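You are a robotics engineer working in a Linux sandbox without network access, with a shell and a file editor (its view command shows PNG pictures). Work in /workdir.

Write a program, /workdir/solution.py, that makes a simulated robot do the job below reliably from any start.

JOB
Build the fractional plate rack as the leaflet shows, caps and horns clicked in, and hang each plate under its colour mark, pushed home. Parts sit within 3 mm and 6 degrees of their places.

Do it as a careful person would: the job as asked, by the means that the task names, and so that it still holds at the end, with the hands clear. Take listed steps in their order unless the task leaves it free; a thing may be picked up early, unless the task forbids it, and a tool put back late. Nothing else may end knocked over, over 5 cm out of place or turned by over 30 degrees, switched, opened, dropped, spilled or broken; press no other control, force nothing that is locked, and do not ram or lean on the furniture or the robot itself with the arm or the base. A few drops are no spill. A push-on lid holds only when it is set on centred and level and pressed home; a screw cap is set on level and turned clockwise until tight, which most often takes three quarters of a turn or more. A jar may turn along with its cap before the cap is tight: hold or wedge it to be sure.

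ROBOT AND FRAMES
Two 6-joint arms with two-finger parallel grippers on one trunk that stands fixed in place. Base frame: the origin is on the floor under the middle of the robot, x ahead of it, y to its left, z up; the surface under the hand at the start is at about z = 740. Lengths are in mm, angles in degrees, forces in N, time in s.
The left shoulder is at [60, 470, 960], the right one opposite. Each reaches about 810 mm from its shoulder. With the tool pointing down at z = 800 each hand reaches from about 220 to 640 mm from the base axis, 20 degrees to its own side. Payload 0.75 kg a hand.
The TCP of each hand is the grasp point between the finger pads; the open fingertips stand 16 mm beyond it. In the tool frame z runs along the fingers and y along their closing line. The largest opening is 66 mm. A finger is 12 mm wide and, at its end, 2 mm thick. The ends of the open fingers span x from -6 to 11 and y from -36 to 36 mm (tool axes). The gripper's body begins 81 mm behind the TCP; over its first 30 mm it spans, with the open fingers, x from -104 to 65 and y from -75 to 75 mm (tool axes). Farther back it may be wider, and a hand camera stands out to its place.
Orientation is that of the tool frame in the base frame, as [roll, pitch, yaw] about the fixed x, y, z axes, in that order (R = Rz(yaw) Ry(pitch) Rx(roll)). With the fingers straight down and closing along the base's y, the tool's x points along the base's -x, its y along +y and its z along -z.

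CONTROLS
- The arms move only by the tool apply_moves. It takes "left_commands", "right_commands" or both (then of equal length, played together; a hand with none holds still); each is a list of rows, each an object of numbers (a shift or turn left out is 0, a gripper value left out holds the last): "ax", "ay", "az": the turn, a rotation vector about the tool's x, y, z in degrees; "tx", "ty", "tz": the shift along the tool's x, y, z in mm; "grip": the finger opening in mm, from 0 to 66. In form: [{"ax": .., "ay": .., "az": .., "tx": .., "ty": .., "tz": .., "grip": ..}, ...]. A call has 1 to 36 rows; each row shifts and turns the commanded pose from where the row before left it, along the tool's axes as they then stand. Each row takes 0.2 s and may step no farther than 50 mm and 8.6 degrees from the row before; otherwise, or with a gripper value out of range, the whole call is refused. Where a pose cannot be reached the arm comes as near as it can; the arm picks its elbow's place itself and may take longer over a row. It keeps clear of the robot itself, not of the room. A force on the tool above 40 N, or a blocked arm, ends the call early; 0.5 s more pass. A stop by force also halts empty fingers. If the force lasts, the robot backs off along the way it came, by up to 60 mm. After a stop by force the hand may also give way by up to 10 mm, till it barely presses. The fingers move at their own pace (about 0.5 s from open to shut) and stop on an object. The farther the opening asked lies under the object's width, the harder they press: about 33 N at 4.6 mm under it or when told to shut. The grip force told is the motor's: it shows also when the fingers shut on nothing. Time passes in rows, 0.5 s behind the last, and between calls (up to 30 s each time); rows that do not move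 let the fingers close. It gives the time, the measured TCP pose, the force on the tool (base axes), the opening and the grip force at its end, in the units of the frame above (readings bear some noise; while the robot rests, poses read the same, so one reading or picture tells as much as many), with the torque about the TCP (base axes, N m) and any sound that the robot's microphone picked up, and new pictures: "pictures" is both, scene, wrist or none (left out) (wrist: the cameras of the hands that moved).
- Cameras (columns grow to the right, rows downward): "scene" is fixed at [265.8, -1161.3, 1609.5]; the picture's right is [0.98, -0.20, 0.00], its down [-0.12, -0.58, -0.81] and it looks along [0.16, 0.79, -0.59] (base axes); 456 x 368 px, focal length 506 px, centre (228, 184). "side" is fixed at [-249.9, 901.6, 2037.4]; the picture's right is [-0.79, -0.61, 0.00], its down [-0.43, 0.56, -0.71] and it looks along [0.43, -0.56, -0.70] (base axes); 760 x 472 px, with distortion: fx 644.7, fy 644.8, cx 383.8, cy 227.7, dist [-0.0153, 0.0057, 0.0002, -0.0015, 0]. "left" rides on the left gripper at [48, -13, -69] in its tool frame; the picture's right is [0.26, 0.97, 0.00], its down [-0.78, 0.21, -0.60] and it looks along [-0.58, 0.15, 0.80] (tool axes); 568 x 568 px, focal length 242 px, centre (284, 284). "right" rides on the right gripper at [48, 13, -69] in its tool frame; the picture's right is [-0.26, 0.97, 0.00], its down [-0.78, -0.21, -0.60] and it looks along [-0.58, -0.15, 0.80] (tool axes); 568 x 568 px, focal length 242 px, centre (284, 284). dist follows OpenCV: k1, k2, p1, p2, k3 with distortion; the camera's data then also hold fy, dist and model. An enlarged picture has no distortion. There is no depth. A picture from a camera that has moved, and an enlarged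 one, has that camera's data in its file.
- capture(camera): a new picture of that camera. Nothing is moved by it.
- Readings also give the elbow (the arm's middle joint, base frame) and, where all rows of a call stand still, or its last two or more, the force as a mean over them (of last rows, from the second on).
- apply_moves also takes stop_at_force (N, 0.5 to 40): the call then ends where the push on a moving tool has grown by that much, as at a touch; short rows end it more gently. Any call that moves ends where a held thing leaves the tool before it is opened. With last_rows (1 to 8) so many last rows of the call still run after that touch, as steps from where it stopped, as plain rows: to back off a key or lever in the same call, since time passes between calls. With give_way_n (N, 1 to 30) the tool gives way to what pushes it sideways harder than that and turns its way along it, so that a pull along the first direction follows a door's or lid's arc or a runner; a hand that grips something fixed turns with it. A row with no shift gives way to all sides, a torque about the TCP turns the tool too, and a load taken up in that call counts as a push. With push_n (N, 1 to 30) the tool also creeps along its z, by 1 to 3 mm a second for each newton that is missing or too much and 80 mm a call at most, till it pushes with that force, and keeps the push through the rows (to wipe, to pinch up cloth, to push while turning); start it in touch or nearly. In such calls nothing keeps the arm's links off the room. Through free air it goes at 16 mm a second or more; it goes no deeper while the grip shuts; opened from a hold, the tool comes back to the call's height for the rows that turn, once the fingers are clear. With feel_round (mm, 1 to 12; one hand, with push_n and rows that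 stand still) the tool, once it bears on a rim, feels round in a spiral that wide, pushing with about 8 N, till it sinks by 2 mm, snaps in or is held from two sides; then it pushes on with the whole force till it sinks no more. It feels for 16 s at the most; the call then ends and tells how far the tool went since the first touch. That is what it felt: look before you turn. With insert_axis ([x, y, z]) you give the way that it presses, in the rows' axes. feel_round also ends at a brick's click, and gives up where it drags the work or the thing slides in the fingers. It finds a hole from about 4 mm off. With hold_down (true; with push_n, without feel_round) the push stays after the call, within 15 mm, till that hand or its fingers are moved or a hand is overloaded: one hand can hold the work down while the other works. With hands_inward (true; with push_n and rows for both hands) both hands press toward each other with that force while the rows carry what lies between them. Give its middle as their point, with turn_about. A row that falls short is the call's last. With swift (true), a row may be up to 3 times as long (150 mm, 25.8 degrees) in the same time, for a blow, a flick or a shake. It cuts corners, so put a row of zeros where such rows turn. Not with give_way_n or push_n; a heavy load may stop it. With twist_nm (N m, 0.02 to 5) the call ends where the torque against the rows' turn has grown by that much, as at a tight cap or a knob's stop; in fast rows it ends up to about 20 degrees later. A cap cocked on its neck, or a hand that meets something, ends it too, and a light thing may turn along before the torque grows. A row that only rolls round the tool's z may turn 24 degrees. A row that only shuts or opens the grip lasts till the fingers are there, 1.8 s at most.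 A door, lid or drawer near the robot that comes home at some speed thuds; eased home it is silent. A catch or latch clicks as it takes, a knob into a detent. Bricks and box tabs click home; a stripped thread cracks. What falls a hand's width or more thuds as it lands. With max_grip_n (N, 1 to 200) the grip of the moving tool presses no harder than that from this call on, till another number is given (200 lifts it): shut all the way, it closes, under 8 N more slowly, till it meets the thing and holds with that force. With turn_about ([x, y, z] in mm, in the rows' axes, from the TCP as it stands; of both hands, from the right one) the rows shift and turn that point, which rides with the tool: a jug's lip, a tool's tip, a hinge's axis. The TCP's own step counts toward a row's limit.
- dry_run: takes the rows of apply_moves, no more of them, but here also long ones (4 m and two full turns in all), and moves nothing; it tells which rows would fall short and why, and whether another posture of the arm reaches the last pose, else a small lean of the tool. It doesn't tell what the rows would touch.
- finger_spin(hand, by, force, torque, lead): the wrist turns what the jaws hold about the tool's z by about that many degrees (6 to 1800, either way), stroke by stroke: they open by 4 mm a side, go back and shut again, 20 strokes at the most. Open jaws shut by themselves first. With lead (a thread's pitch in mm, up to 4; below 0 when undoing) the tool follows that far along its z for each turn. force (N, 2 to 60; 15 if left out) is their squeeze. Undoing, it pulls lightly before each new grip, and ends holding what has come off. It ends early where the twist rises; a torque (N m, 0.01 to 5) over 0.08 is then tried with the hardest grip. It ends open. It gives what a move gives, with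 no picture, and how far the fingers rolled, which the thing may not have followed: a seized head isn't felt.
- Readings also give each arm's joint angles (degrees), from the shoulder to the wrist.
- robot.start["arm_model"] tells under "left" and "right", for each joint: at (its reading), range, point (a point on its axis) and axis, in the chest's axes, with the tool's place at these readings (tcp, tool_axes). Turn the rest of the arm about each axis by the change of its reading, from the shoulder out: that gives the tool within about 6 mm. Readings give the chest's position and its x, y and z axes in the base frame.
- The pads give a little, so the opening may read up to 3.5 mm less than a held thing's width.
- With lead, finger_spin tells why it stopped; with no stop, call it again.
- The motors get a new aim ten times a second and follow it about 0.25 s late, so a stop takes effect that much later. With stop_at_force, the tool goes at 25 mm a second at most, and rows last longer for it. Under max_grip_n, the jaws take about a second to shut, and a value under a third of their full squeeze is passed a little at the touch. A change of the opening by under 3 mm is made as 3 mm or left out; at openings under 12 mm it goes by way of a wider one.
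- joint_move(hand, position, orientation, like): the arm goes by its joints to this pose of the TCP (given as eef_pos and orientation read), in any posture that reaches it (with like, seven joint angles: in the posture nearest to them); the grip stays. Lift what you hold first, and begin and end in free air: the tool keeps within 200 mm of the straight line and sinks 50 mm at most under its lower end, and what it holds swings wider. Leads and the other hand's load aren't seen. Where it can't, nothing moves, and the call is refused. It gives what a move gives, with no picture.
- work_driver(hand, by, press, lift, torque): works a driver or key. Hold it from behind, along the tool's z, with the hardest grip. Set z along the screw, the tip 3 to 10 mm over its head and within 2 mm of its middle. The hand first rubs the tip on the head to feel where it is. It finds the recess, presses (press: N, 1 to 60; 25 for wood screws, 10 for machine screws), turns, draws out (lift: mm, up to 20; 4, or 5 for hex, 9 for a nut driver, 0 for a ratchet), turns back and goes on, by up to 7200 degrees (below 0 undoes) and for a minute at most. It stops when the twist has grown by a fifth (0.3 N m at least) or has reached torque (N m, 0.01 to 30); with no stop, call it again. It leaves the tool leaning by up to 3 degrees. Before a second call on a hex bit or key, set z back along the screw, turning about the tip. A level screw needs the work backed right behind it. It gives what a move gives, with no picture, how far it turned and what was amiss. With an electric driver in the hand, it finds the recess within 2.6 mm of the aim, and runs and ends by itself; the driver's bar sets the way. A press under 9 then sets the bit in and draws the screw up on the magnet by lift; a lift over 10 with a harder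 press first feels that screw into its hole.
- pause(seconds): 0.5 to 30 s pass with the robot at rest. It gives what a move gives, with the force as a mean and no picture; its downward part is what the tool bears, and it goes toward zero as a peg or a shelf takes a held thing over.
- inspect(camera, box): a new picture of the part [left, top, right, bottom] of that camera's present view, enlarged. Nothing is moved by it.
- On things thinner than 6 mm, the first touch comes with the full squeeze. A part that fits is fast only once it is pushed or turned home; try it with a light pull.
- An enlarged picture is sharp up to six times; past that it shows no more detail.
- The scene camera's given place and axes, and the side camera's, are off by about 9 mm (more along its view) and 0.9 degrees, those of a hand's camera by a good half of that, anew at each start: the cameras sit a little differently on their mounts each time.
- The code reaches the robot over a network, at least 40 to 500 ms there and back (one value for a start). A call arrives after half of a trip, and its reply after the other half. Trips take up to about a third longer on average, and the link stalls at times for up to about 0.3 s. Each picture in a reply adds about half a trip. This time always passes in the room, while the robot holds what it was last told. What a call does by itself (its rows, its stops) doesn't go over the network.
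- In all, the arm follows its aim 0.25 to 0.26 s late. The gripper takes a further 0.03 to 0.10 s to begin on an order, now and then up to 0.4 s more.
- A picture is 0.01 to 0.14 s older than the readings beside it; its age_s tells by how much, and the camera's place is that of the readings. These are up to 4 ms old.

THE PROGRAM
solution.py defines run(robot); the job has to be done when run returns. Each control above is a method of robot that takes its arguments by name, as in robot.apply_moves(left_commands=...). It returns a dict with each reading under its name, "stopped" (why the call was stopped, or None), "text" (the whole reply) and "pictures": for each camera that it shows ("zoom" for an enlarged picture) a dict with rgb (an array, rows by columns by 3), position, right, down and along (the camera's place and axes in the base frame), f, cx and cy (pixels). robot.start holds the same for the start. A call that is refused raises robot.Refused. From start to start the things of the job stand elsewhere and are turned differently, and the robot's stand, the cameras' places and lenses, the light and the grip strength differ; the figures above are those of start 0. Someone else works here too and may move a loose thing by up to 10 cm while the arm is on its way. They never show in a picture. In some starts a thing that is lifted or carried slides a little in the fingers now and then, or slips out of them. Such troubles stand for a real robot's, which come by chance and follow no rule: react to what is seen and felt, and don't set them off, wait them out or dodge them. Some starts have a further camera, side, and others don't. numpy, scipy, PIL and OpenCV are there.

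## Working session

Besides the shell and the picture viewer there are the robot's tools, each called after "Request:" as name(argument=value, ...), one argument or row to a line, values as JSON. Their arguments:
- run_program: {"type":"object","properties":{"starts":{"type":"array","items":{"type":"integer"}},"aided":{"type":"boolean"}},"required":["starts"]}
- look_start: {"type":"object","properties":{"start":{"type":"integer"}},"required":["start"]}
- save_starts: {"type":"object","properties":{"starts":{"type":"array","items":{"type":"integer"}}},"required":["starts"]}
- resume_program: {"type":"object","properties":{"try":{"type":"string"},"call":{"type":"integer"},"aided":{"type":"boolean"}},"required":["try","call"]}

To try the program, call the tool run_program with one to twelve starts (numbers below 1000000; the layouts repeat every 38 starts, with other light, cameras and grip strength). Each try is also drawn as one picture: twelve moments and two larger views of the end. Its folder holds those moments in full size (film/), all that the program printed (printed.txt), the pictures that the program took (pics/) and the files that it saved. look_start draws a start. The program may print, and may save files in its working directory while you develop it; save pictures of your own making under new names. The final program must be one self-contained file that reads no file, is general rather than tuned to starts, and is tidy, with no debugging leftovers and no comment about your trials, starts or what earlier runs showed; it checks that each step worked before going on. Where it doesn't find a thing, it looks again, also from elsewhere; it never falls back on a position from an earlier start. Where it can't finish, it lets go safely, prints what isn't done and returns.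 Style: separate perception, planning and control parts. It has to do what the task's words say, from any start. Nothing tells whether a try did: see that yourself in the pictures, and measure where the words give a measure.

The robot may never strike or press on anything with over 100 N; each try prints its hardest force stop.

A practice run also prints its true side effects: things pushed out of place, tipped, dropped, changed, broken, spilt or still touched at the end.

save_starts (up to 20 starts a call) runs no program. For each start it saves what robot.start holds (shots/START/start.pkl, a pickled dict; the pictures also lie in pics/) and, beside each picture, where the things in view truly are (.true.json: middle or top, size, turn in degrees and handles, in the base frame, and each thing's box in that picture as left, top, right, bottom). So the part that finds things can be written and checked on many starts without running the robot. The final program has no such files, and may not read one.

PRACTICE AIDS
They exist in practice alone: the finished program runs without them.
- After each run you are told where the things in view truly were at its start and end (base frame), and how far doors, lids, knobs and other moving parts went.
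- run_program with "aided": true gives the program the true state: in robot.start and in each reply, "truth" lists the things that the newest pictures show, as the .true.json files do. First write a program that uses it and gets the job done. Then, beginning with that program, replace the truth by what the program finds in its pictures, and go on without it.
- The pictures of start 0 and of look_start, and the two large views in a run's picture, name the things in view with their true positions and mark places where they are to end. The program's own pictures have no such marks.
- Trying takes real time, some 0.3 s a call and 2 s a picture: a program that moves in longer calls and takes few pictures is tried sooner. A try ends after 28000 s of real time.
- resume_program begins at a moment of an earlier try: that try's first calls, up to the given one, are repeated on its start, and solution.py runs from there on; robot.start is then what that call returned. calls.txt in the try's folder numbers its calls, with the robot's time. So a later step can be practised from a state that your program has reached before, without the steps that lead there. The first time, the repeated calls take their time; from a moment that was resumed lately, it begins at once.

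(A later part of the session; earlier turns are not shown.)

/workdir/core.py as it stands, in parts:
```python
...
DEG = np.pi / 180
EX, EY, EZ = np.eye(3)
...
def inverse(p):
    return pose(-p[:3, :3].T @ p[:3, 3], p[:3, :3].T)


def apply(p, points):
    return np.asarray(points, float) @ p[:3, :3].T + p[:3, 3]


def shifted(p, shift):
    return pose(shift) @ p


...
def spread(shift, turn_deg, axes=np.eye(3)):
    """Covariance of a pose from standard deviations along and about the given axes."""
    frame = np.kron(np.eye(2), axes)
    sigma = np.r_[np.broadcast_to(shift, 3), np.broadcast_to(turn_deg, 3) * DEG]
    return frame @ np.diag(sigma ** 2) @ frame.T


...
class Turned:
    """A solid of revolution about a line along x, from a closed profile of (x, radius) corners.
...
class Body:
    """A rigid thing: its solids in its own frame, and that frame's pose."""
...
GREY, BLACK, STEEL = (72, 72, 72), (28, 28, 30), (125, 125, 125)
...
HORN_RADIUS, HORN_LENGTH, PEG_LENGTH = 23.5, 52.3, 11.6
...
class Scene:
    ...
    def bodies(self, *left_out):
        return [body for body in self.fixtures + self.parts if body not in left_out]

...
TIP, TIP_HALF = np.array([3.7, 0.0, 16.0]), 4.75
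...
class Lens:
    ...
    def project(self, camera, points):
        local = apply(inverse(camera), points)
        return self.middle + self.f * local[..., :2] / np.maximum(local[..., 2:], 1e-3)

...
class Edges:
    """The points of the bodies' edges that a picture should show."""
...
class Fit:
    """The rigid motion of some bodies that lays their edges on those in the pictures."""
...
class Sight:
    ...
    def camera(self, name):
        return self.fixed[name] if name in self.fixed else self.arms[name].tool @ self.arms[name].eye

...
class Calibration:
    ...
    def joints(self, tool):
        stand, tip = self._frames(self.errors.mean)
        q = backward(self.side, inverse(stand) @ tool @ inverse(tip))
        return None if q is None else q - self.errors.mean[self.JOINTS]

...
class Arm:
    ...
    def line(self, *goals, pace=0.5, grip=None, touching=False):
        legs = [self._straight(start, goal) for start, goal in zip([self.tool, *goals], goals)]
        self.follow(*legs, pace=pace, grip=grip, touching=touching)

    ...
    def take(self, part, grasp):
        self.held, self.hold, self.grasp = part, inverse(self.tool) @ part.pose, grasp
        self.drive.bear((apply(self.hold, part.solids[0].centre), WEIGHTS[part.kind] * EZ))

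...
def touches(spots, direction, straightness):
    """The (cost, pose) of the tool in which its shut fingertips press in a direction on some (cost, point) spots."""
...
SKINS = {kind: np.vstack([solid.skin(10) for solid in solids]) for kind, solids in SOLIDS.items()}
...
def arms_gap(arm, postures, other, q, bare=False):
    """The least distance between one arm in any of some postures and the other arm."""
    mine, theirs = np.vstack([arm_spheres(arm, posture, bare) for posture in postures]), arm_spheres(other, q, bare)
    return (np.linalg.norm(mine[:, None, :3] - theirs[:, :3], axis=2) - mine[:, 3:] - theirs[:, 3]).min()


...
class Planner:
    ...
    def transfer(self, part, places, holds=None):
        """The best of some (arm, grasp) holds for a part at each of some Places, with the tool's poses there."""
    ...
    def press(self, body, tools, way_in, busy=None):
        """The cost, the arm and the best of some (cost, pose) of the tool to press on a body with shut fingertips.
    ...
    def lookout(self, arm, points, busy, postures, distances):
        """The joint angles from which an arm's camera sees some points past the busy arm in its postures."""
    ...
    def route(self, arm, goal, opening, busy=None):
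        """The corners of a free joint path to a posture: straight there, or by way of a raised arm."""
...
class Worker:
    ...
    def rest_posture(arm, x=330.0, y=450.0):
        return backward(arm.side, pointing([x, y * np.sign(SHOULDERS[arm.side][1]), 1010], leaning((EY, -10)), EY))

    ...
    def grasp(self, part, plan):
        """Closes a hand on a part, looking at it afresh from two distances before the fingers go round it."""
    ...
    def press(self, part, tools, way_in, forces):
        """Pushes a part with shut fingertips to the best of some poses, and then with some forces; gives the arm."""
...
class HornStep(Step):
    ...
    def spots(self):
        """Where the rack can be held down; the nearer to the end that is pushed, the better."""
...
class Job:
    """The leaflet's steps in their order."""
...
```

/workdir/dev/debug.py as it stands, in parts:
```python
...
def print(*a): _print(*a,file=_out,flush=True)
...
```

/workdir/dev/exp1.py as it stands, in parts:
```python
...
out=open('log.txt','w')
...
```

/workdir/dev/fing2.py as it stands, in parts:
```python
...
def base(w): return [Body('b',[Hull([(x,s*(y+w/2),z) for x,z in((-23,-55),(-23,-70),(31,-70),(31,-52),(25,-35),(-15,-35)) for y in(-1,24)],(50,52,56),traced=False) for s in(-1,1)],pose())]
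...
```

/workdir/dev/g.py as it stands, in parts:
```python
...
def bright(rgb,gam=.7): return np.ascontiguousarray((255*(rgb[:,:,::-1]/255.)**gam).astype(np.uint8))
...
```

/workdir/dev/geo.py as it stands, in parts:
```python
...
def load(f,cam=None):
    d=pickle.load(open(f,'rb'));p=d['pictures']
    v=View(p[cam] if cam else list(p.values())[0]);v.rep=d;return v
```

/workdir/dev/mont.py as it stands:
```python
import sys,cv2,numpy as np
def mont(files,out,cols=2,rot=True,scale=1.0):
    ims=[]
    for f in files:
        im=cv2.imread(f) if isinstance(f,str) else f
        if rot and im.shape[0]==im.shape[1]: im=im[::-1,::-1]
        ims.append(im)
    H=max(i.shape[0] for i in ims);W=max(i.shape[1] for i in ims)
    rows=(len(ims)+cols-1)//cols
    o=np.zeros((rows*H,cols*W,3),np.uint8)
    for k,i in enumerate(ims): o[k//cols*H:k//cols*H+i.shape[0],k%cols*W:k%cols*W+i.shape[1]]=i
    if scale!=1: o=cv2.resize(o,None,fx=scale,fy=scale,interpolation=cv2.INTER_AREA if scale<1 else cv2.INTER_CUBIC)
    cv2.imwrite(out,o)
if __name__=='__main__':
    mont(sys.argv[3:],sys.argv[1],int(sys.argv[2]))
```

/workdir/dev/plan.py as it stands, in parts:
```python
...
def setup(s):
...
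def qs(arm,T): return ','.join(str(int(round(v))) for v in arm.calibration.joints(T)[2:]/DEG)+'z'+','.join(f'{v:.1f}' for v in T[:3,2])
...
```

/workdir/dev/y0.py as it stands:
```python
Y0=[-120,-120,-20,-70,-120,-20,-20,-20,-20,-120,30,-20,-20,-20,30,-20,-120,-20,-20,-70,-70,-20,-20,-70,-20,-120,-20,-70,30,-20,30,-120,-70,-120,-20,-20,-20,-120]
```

```bash
cd /workdir && cat runs/030_start101/log.txt; ./py -c "
from mont import *
d='runs/030_start101/'
mont([(255*(cv2.imread(d+f'x{k}.png')/255.)**.6).astype(np.uint8) for k in (0,1,2,3,4,6)],'/tmp/a.png',3,scale=0.7)"
```

```text
[4, 0, 0] [ 430.9 -229.6  848.1] [-6.8 -4.3  1.4] 0.0 25.1 []
[4, 0, 0] [ 434.1 -229.7  847.5] [-7.1 -4.4  0.6] 0.0 25.5 []
[4, 0, 0] [ 437.9 -229.   847.2] [-6.4 -4.3  1.2] 0.0 24.9 []
[4, 0, 0] [ 441.2 -229.   847.6] [-6.  -5.2  1.2] 0.0 24.4 []
[4, 0, 0] [ 445.4 -229.3  846.7] [-6.7 -4.5  2.1] 0.0 24.8 []
[4, 0, 0] [ 449.6 -228.8  847. ] [-7.2 -4.   1.6] 0.0 25.1 []
[4, 0, 0] [ 453.6 -228.6  847.3] [-6.6 -4.1  2. ] 0.0 24.2 []
[4, 0, 0] [ 456.6 -228.5  847.2] [-7.8 -4.3  1.6] 0.0 25.2 []
[4, 0, 0] [ 461.9 -228.4  847. ] [-7.9 -3.7  1.2] 0.0 24.5 []
```

View /tmp/a.png

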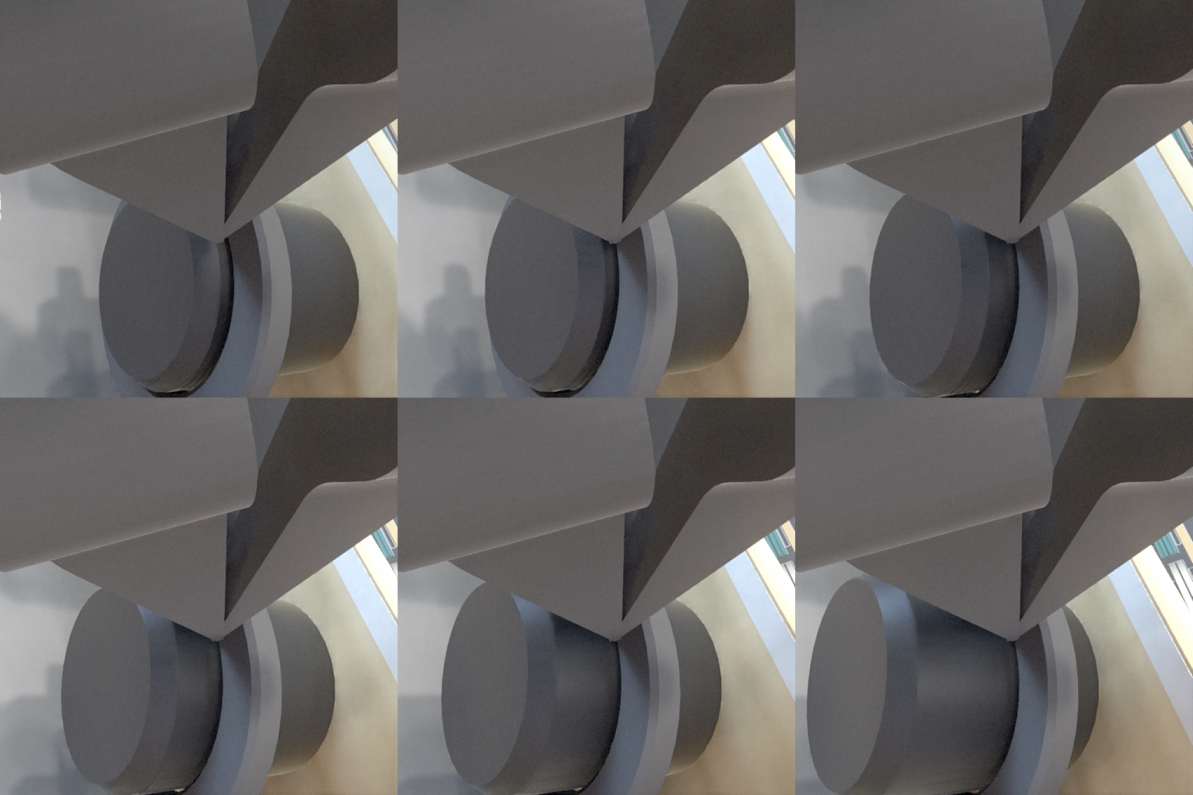

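```bash
cd /workdir && ./py -c "
from mont import *
d='runs/027_start101/'
a=cv2.imread(d+'d190_horn.jpg')[:,:568];b=cv2.imread(d+'d218_horn.jpg')[:,:568]
mont([a[150:450,130:430],b[150:450,130:430]],'/tmp/a.png',2,rot=False,scale=2)"; cat dev/g.py
```

```text
import sys,pickle;sys.path.insert(0,'/workdir');sys.path.insert(0,'/workdir/dev')
from core import *
from mont import mont
np.set_printoptions(precision=2,suppress=True,linewidth=200)
def tcp_of(s,h): return pose(s[h+'_eef_pos'],Rotation.from_euler('xyz',s[h+'_orientation'],degrees=True).as_matrix())
def nominal_eye(h):
    d=pickle.load(open('/workdir/shots/0/start.pkl','rb'));return inverse(tcp_of(d,h))@given_camera(d['pictures'][h])
def bright(rgb,gam=.7): return np.ascontiguousarray((255*(rgb[:,:,::-1]/255.)**gam).astype(np.uint8))
def wire(im,pic,cam,bodies,col=(0,255,0)):
    for b in bodies:
        for s in b.solids:
            if isinstance(s,Hull):
                for a,d in zip(s.start,s.span):
                    P=apply(b.pose,[a,a+d])
                    if (apply(inverse(cam),P)[:,2]<20).any(): continue
                    p=(pic.project(cam,P)-.5)*16;cv2.line(im,tuple(p[0].astype(int).tolist()),tuple(p[1].astype(int).tolist()),col,1,cv2.LINE_AA,4)
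            else:
                P=apply(b.pose,s.outline(apply(inverse(b.pose),cam[:3,3]),2)[0])
                for p in pic.project(cam,P[apply(inverse(cam),P)[:,2]>20]): cv2.circle(im,(int((p[0]-.5)*16),int((p[1]-.5)*16)),10,col,-1,cv2.LINE_AA,4)
    return im
def overlay(e,gam=.7):
    im=bright(e.picture.rgb,gam);a=e.agreement()
    for p,k in zip(e.pixels,a): cv2.circle(im,(int((p[0]-.5)*16),int((p[1]-.5)*16)),16,(0,255,0) if k>.4 else (0,0,255),-1,cv2.LINE_AA,4)
    return im
def loadpic(f):
    r=pickle.load(open(f,'rb'));d=list(r['pictures'].values())[0];return r,Picture(d),given_camera(d)
def _ss(s,d): s.__dict__.update(d);s.shades=cv2.GaussianBlur(shade(s.rgb),(0,0),0.8)
Picture.__setstate__=_ss
```

View /tmp/a.png

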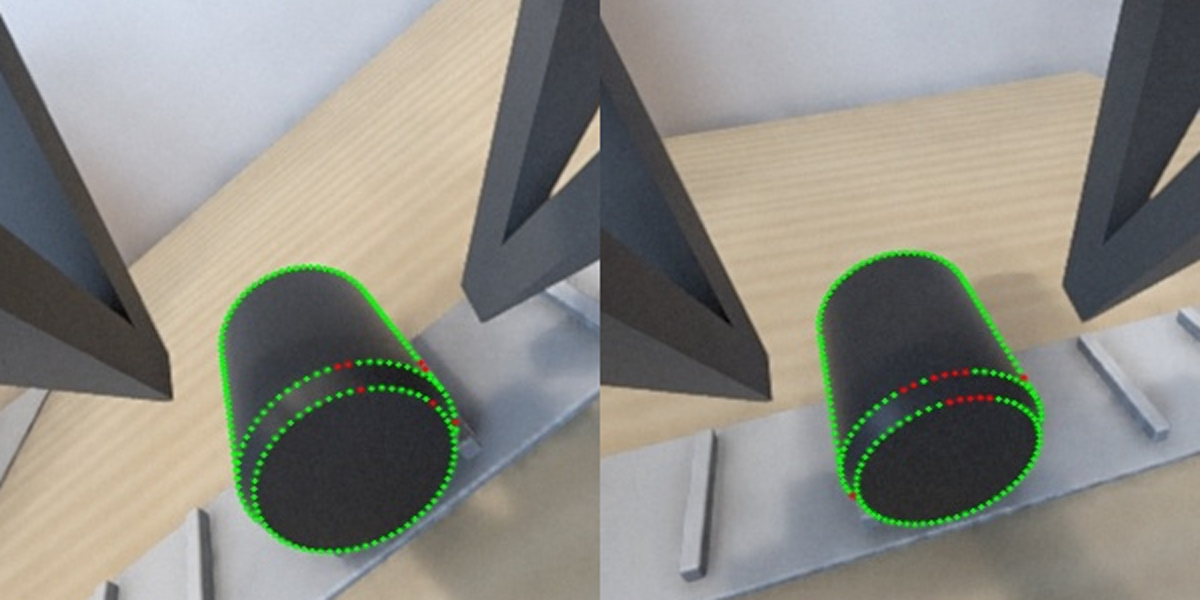

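```bash
cd /workdir && cat > /tmp/r.py <<'E'
from g import *
ims=[]
for n in (218,190):
    part,views,a,k,scene,truth=pickle.load(open(f'runs/027_start101/view{n}.pkl','rb'))
    v=views[0];p=v.pictures[0];F=scene.frame
    # rectified views at two heights
    for z in (1.3,7.0):
        xs,ys=np.meshgrid(np.arange(115,55,-.2),np.arange(-225,-415,-.2),indexing='ij')
        P=apply(F,np.stack([xs,ys,0*xs+z],-1));px=(p.project(v.camera,P)-.5).astype(np.float32)
        im=cv2.remap(bright(p.rgb),px,None,cv2.INTER_CUBIC)
        for y in range(-230,-415,-10):
            c=int((-225-y)/.2);cv2.line(im,(c,0),(c,12),(0,0,255));cv2.putText(im,str(-y),(c-14,26),0,.4,(0,0,255))
        for x in range(60,115,10):
            r=int((115-x)/.2);cv2.line(im,(0,r),(12,r),(0,0,255));cv2.putText(im,str(x),(14,r+4),0,.4,(0,0,255))
        ims.append(im)
    print(apply(inverse(F),v.camera[:3,3]))
cv2.imwrite('/tmp/a.png',np.vstack(ims[:3]))
E
./py /tmp/r.py; dev/lg 27 190 240 103 | grep -E 'grasp|grip|the horn|touch plan|carry' | cut -c1-150
```

```text
[   0.49 -304.9   121.31]
[  -7.49 -344.93  103.42]
196 l grip 55.0 -> 55.4 0.2N
200 === STEP 5 the horn under the teal mark
200 grasp horn 3.4 right w47.0 q[-3 38 99 56 35 -43] z[0.3 0.5 -0.8] q[48 38 84 -14 38 59] z[0.3 0.2 -0.9]
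206 r grip 0 -> 50.0 26.2N
207 r grip 65.0 -> 64.8 0.0N
the horn under the teal mark: the fingers did not close on the horn
214 grasp horn 3.3 right w47.0 q[10 36 96 -7 28 15] z[0.3 -0. -0.9] q[48 38 83 -13 39 58] z[0.3 0.2 -0.9]
220 r grip 0 -> 46.4 26.0N
221 carry 3.0 right w47.0 q[48 38 84 -13 38 58] z[0.3 0.2 -0.9]
227 touch plan left [-68. 150. 12.6] [0.2 -0.3 -1.] [-0.7 -0.7 0.1] q [-45 41 89 -5 35 -86]
the horn under the teal mark: there is no free way for the left arm
230 carry 3.0 right w47.0 q[48 38 84 -12 38 58] z[0.3 0.2 -0.9]
234 touch plan left [-68. 150. 12.6] [0.2 -0.3 -1.] [-0.7 -0.7 0.1] q [-45 41 89 -4 35 -87]
the horn under the teal mark: there is no free way for the left arm
237 carry 3.0 right w47.0 q[48 38 84 -12 37 57] z[0.3 0.2 -0.9]
```

View /tmp/a.png

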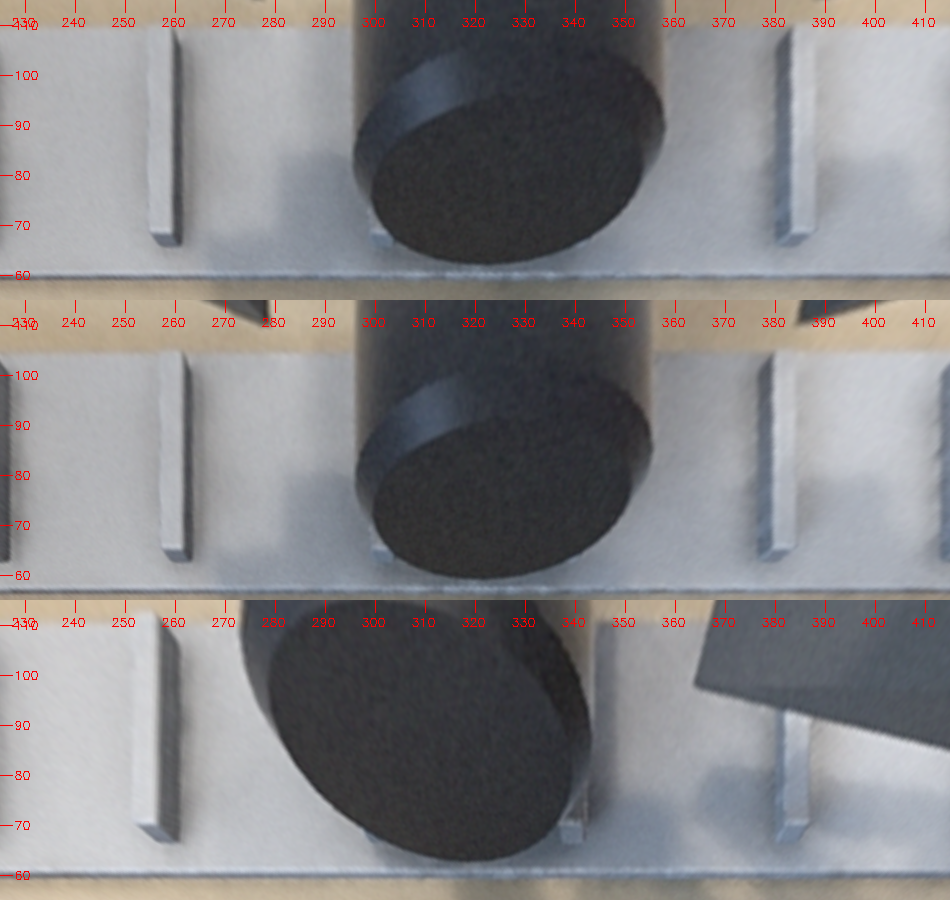

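```bash
cd /workdir && cat > /tmp/r.py <<'E'
from plan import *
import core
def test(s):
    w=setup(s);pl=w.planner;job=Job(w)
    for k,st in enumerate(job.steps[:6]):
        free=[p for p in w.scene.parts if p.kind==st.kind and not p.built];part=free[0]
        if st.kind=='horn':
            t=pl.transfer(part,[st.place]);a=t.arm;part.pose=shifted(st.seat,[-15,0,0]);T=shifted(t.tools[-1],[-15,0,0]);part.pose=T@inverse(t.grasp.tool)
            a.q=a.calibration.joints(T);a.opening=47;a.take(part,t.grasp);o=a.twin;o.q=w.rest_posture(o)
            skin=SKINS['horn'];q=pl.lookout(o,apply(part.pose,skin[::len(skin)//25]),a,[a.q],(240,300,360));o.q=q;o.opening=66
            c,p=pl.press(w.scene.base,touches(st.spots()[w.scene.base],-EZ,70),-15*EZ,a)
            txt=f'{s} {k} {a.side} {qs(a,T)} look {(q/DEG).round()} '
            if p:
                goal=o.calibration.joints(shifted(p[1],30*EZ));txt+=f'{c:.1f} {(apply(p[1],TIP)-w.scene.base.position).round()} {qs(*p)} gap{arms_gap(o,[goal],a,a.q,True):.0f}'
                t0=time.time()
                try: pl.route(o,goal,66,a);txt+=' ok66'
                except Trouble: txt+=' NO66'
                try: pl.route(o,goal,0,a);txt+=' ok0'
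                except Trouble: txt+=' NO0'
                txt+=f' {time.time()-t0:.1f}s'
            print(txt);a.held=None
        part.pose=st.seat;part.built=True
for s in (0,3,2,10): test(s)
E
./py /tmp/r.py
```

```text
0 3 right 127,-107,51,-36z0.9,-0.1,-0.5 look [-64.  39.  56.  -1.  46. -62.] 9.2 [-68.  30.  15.] 56,-14,36,-3z0.2,-0.5,-0.9 gap51 ok66 ok0 0.0s
0 4 right 79,-78,55,-60z0.9,0.0,-0.5 look [-55.   8. 100.   3.  44. -15.] 
0 5 right 104,-88,54,-54z0.9,-0.1,-0.5 look [-57.  19.  90.  -9.  33. -50.] 8.1 [-68. 150.  13.] 79,-3,38,-94z0.2,-0.3,-1.0 gap32 NO66 ok0 0.5s
3 3 right 117,-98,52,-44z0.9,-0.1,-0.5 look [-61.  29.  74.  -4.  39. -58.] 9.3 [-68.  30.  15.] 73,-21,29,7z0.2,-0.5,-0.9 gap51 ok66 ok0 0.0s
3 4 left 89,83,53,54z0.9,0.0,-0.5 look [57. 13. 93. -5. 47. 18.] 10.2 [-68. -30.  13.] 94,7,31,39z0.2,0.3,-1.0 gap39 NO66 ok0 0.4s
3 5 right 92,-81,56,-62z0.9,-0.1,-0.5 look [-53.  11. 101. -15.  31. -42.] 8.1 [-68. 150.  13.] 91,-6,32,-87z0.2,-0.3,-1.0 gap32 NO66 ok0 0.5s
2 3 right 107,-90,53,-52z0.9,-0.1,-0.5 look [-58.  20.  87.  -8.  34. -51.] 9.3 [-68.  30.  13.] 63,-12,53,-41z0.0,-0.3,-1.0 gap49 ok66 ok0 0.0s
2 4 left 97,84,55,59z0.9,0.1,-0.5 look [55. 14. 97. 12. 32. 46.] 10.5 [-68. -30.  13.] 83,4,36,46z0.2,0.3,-1.0 gap37 NO66 ok0 0.4s
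2 5 right 83,-80,54,-58z0.9,0.0,-0.5 look [-55.  10.  97.   4.  45. -16.] 7.7 [-68. 150.  13.] 100,-10,28,-79z0.2,-0.3,-1.0 gap37 NO66 ok0 0.6s
10 3 right 95,-83,56,-60z0.9,-0.1,-0.5 look [-54.  13.  99. -13.  31. -44.] 9.3 [-68.  30.  13.] 77,-15,47,-35z0.0,-0.3,-1.0 gap49 ok66 ok0 0.0s
10 4 left 109,91,53,51z0.9,0.1,-0.5 look [59. 22. 85.  7. 35. 53.] 10.5 [-68. -30.  13.] 70,2,42,52z0.2,0.3,-1.0 gap37 NO66 ok0 0.4s
10 5 left 86,81,53,56z0.9,0.0,-0.5 look [56. 11. 96. -4. 46. 17.] 6.5 [ -68. -150.   14.] 98,46,35,-48z0.0,0.5,-0.9 gap72 ok66 ok0 0.6s
```

```bash
cd /workdir && dev/lg 27 226 239 105 | cut -c1-170; ./py -c "
from mont import *
d='runs/027_start105/'
import glob
fs=[glob.glob(d+f'd{n}_horn.jpg')[0] for n in (131,238,258)]
mont([cv2.imread(f) for f in fs],'/tmp/a.png',1,rot=False,scale=.9)"
```

```text
226 r grip 0 -> 46.8 31.1N
227 r move 56 err [-1.3 -0.6 -3.7 -0.1 0.4 -0.4] F[-1.4 0.1 -6.1] g46.8
227 carry 2.9 right w47.0 q[50 44 71 -9 45 58] z[0.3 0.2 -0.9]
228 l move 408 err [-1.3 -0.7 -0.4 -0.9 0.2 -0.5] F[5.6 -1.2 3.] g55.5
229 r move 279 err [1.1 -1.1 -1.5 -0.8 -0.1 0.2] F[-8.2 -9.1 1.2] g46.8
230 l move 476 err [-1.2 0.7 -4.4 1. -0.5 -0.2] F[0. 9.6 0.2] g66.0
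232 meas horn q0.50/372 d[1. 0.1 -0.6 -0.1 -5. -1.8] at [-56.9 -2.1 67.9] r[8.8 -5.2 -0.7] BAD
232 meas horn q0.49/370 d[1. 0.2 -0.6 -0.2 -5.3 -2.] at [-56.9 -2.1 67.8] r[8.7 -5.4 -0.8] BAD
233 r move 3 err [-0.8 -0.3 -0.6 -0.1 -0.1 -0.3] F[9.6 11.6 -4.4] g46.8
the horn under the teal mark: the horn is not to be seen in the hand
235 rack q0.74/972 d[-0.1 0.1 -0. 0. -0. -0.] at [0.5 0.3 -0.] [0. -0. 0.6] 
235 carry 2.9 right w47.0 q[50 44 71 -9 44 58] z[0.3 0.2 -0.9]
236 r move 1 err [-0.1 -0.7 -0.7 0.1 -0. -0.] F[7.6 11.7 -5.3] g46.8
238 meas horn q0.53/367 d[0.9 0.1 -0.5 -0.2 -4.4 -0.6] at [-58.9 -1.5 67.3] r[9.9 -4.3 0.3] 
239 r move 13 err [0.3 -0.6 -0.4 -0.3 -0. -0.1] F[-9.4 -9.8 0.1] g46.8
239 touch plan left [-1.1 167.3 119.1] [0. -0.3 -1.] [-0.7 0.7 -0.2] q [-32 37 73 -14 64 14]
```

View /tmp/a.png

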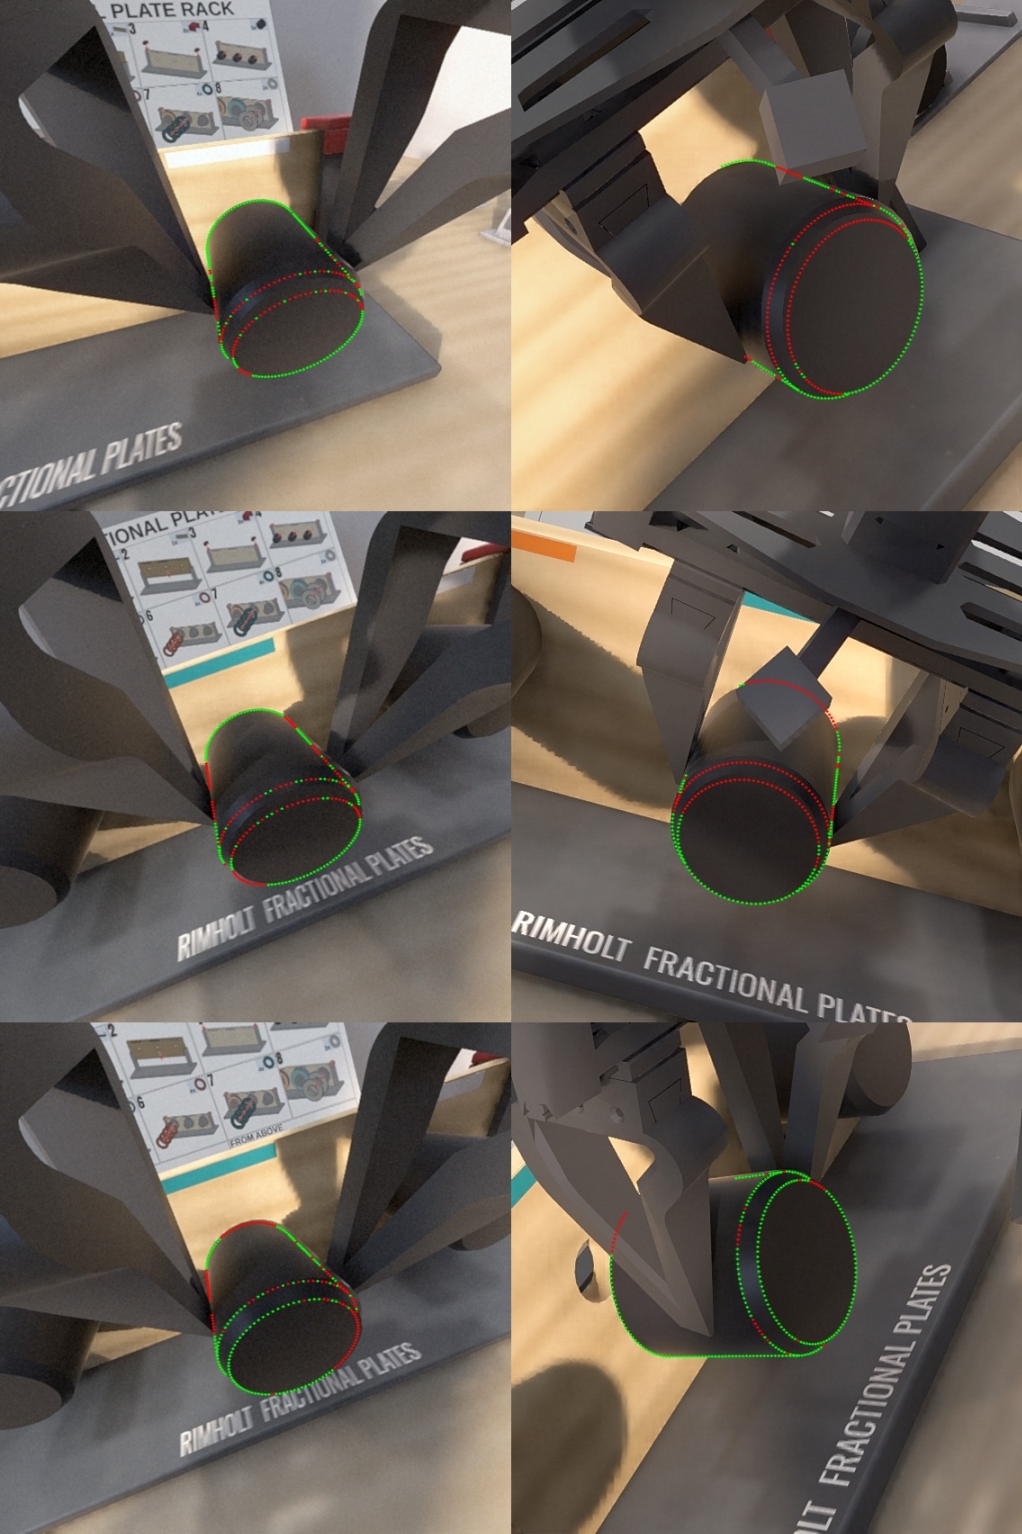

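```bash
cd /workdir && cat dev/hornfit.py; cat > /tmp/r.py <<'E'
from g import *
ims=[]
for n in (131,238,258):
    part,views,a,k,scene,truth=pickle.load(open(f'runs/027_start105/view{n}.pkl','rb'))
    v=views[0];p=v.pictures[0]
    c=p.project(v.camera,part.position).astype(int);S=2.5
    im=bright(p.rgb,.55)[c[1]-120:c[1]+120,c[0]-105:c[0]+105];im=cv2.resize(im,None,fx=S,fy=S,interpolation=cv2.INTER_CUBIC)
    e=Edges(v.camera,p,[part],[*scene.bodies(part)[:0],*v.hands])
    for q in e.pixels: cv2.circle(im,tuple(((q-c+[105,120])*S).astype(int).tolist()),1,(0,255,0),-1)
    ims.append(im)
cv2.imwrite('/tmp/a.png',np.hstack(ims))
E
./py /tmp/r.py
```

```text
from g import *
import core,glob
data=[]
for f in sorted(glob.glob('runs/025_start101/view*.pkl'))+sorted(glob.glob('runs/025_start10[25]/view1*.pkl'))+sorted(glob.glob('runs/025_start2/view1*.pkl')):
    part,views,a,k,scene,truth=pickle.load(open(f,'rb'))
    if len(views)==2 and part.kind in('horn','bumper') and any(p.kind=='horn' and p.built for p in scene.parts): data.append((part,views,scene))
data=data[::max(len(data)//7,1)][:7];print(len(data))
def score(p):
    hh,pitch,R,L,cr,cl,r=p;out=[]
    nose,back=-L/2,L/2
    hs=[Turned([(nose,0),(nose,R-cr),(nose+cl,R),(back,R),(back,0)],[(nose,nose+cl,0,R-cr),(nose+cl,back,0,R)],BLACK)]
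    ps=panel_solids()[:1]+[s for s in panel_solids()[1:] if isinstance(s,Hull)]+[Turned([(-6.01,0),(-6.01,r),(-6,0)],[],PLYWOOD,(y*pitch,hh)) for y in(-1,0,1)]
    for part,views,sc in data:
        F=sc.base.pose;bodies=[sc.base,Body('panel',ps,F@pose([0,0,12]))]+[b for b in sc.parts if b.built and b.kind=='cap']
        for b in sc.parts:
            if b.built and b.kind=='horn': bodies.append(Body('horn',hs,F@pose([-6-L/2,round((inverse(F)@b.pose)[1,3]/112)*pitch,12+hh])))
        others=[b for b in sc.parts if (b.kind in RINGS) or (b.kind=='horn' and not b.built)]
        for v in views:
            f=Fit([v],bodies,F[:3,3],spread(1,.2),others);out.append((f.score,f.support))
    out=np.array(out);return out[:,0].sum()/out[:,1].sum()
p=np.array([57,112.6,23.5,52.2,2.7,4.5,9.5]);best=score(p);print(p,best)
for step in (.6,.3):
  for rep in range(2):
    for i in range(7):
        for s in (-1,1):
            q=p.copy();q[i]+=s*step;v=score(q)
            if v>best: p,best=q,v;break
    print(p,best,flush=True)
```

View /tmp/a.png

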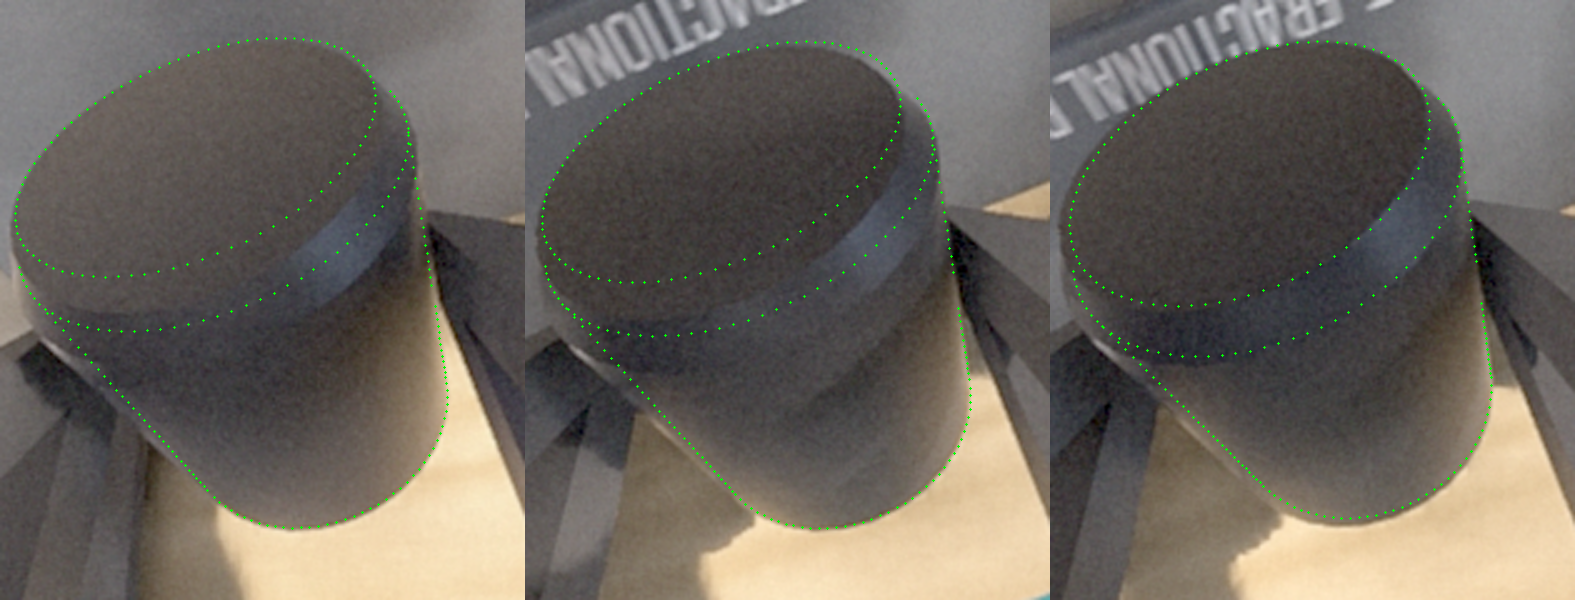

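```bash
cd /workdir && cat > dev/hornfit2.py <<'E'
from g import *
import core,glob
data=[]
for f in sorted(glob.glob('runs/027_start*/view[12]*.pkl')):
    part,views,a,k,scene,truth=pickle.load(open(f,'rb'))
    if part.kind=='horn': data.append((f,part,views,scene))
two=[d for d in data if len(d[2])==2][::5];one=[d for d in data if len(d[2])==1][1::6]
print(len(two),len(one))
def solids(p):
    R,L,cr,cl,bc=p;nose,back=-L/2,L/2;tip=back+PEG_LENGTH
    prof=[(nose,0),(nose,R-cr),(nose+cl,R),(back-bc,R),(back,R-bc),(back,8.9),(tip-2.1,8.9),(tip,6.8),(tip,0)] if bc>.05 else [(nose,0),(nose,R-cr),(nose+cl,R),(back,R),(back,8.9),(tip-2.1,8.9),(tip,6.8),(tip,0)]
    return [Turned(prof,[(nose,nose+cl,0,R-cr),(nose+cl,back-bc,0,R),(back,tip-2.1,0,8.9)],BLACK)]
def score(p,show=False):
    S=solids(p);out=[]
    for f,part,views,sc in two+one:
        for vs in ([[v] for v in views] if SINGLE else [views]):
            fit=Fit(vs,[Body('horn',S,part.pose)],part.position,spread(2,[.01,4,3]),sc.bodies(part));out.append(fit.quality)
            if show: print(f[-22:],len(vs),round(fit.quality,2),fit.twist*[1,1,1,57,57,57])
    return np.mean(out)
SINGLE=int(sys.argv[1])
p=np.array([23.5,52.3,2.7,4.5,0]);best=score(p);print(p,best,flush=True)
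for step in (.8,.4,.2):
  for rep in range(2):
    for i in range(SINGLE,5):
        for s in (-1,1):
            q=p.copy();q[i]+=s*step
            if q[i]<0: continue
            v=score(q)
            if v>best: p,best=q,v;break
    print(p,best,flush=True)
score(p,True)
E
(OMP_NUM_THREADS=1 ./py dev/hornfit2.py 1 > /tmp/h1.txt &) ; OMP_NUM_THREADS=1 timeout 560 ./py dev/hornfit2.py 0 > /tmp/h0.txt; head -9 /tmp/h1.txt; cat /tmp/h0.txt
```

```text
12 9
[23.5 52.3  2.7  4.5  0. ] 0.821980986565112
[23.5 52.3  2.7  4.5  0. ] 0.821980986565112
[23.5 52.3  2.7  4.5  0. ] 0.821980986565112
[23.5 52.3  2.7  4.9  0. ] 0.8237101087567573
[23.5 52.3  2.7  4.9  0. ] 0.8237101087567573
[23.5 52.3  2.7  4.7  0.2] 0.8240804680474001
12 9
[23.5 52.3  2.7  4.5  0. ] 0.7785749422826461
[23.5 52.3  2.7  4.5  0. ] 0.7785749422826461
[23.5 52.3  2.7  4.5  0. ] 0.7785749422826461
[23.9 52.7  2.7  4.9  0. ] 0.7970537890529622
[23.9 52.7  2.7  4.9  0. ] 0.7970537890529622
[23.7 52.5  2.7  4.9  0. ] 0.8029920473269774
[23.7 52.5  2.7  4.9  0. ] 0.8029920473269774
27_start10/view144.pkl 2 0.59 [ 0.56 -0.09 -0.38  0.    0.04  0.13]
27_start10/view211.pkl 2 0.8 [ 0.16  0.05 -0.44  0.   -0.21  0.04]
7_start101/view116.pkl 2 0.76 [ 0.46 -0.23 -0.35 -0.    0.03  0.05]
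7_start101/view242.pkl 2 0.76 [ 0.4  -0.22 -0.4  -0.   -0.14  0.01]
7_start102/view178.pkl 2 0.86 [ 0.18 -0.26 -0.3  -0.   -0.37  0.22]
7_start102/view236.pkl 2 0.76 [ 0.31 -0.08 -0.67  0.   -0.17 -0.34]
7_start103/view156.pkl 2 0.88 [ 0.17 -0.21 -0.3  -0.   -0.37  0.21]
7_start103/view240.pkl 2 0.76 [ 0.52  0.05 -0.4  -0.   -0.03  0.08]
7_start105/view131.pkl 2 0.63 [ 0.39 -0.13 -0.11 -0.    1.01 -0.16]
7_start105/view232.pkl 2 0.52 [ 1.16 -0.25 -0.25  0.   -2.55 -1.51]
027_start2/view157.pkl 2 0.88 [ 0.19 -0.34 -0.27  0.   -0.23  0.29]
027_start2/view209.pkl 2 0.8 [ 0.19  0.1  -0.41 -0.   -0.26  0.07]
27_start10/view136.pkl 1 0.91 [ 0.63 -0.16 -0.52  0.   -0.17  0.06]
7_start101/view105.pkl 1 0.93 [ 0.66 -0.11 -1.04  0.   -0.27  0.04]
7_start101/view175.pkl 1 0.92 [ 0.62  0.2  -0.59  0.   -0.2  -0.1 ]
7_start101/view218.pkl 1 0.94 [ 0.51 -0.11 -0.69 -0.   -0.28  0.04]
7_start102/view191.pkl 1 0.74 [ 0.2  -0.58 -0.22  0.    0.12 -0.03]
7_start103/view167.pkl 1 0.75 [-0.06  0.45 -0.19 -0.    0.01 -0.1 ]
7_start103/view218.pkl 1 0.93 [ 0.49 -0.07 -0.65 -0.   -0.22  0.01]
7_start105/view186.pkl 1 0.82 [ 0.51 -0.49 -0.47 -0.    0.15 -0.04]
027_start2/view159.pkl 1 0.9 [ 0.24  0.14 -1.08 -0.   -0.49 -0.08]
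```

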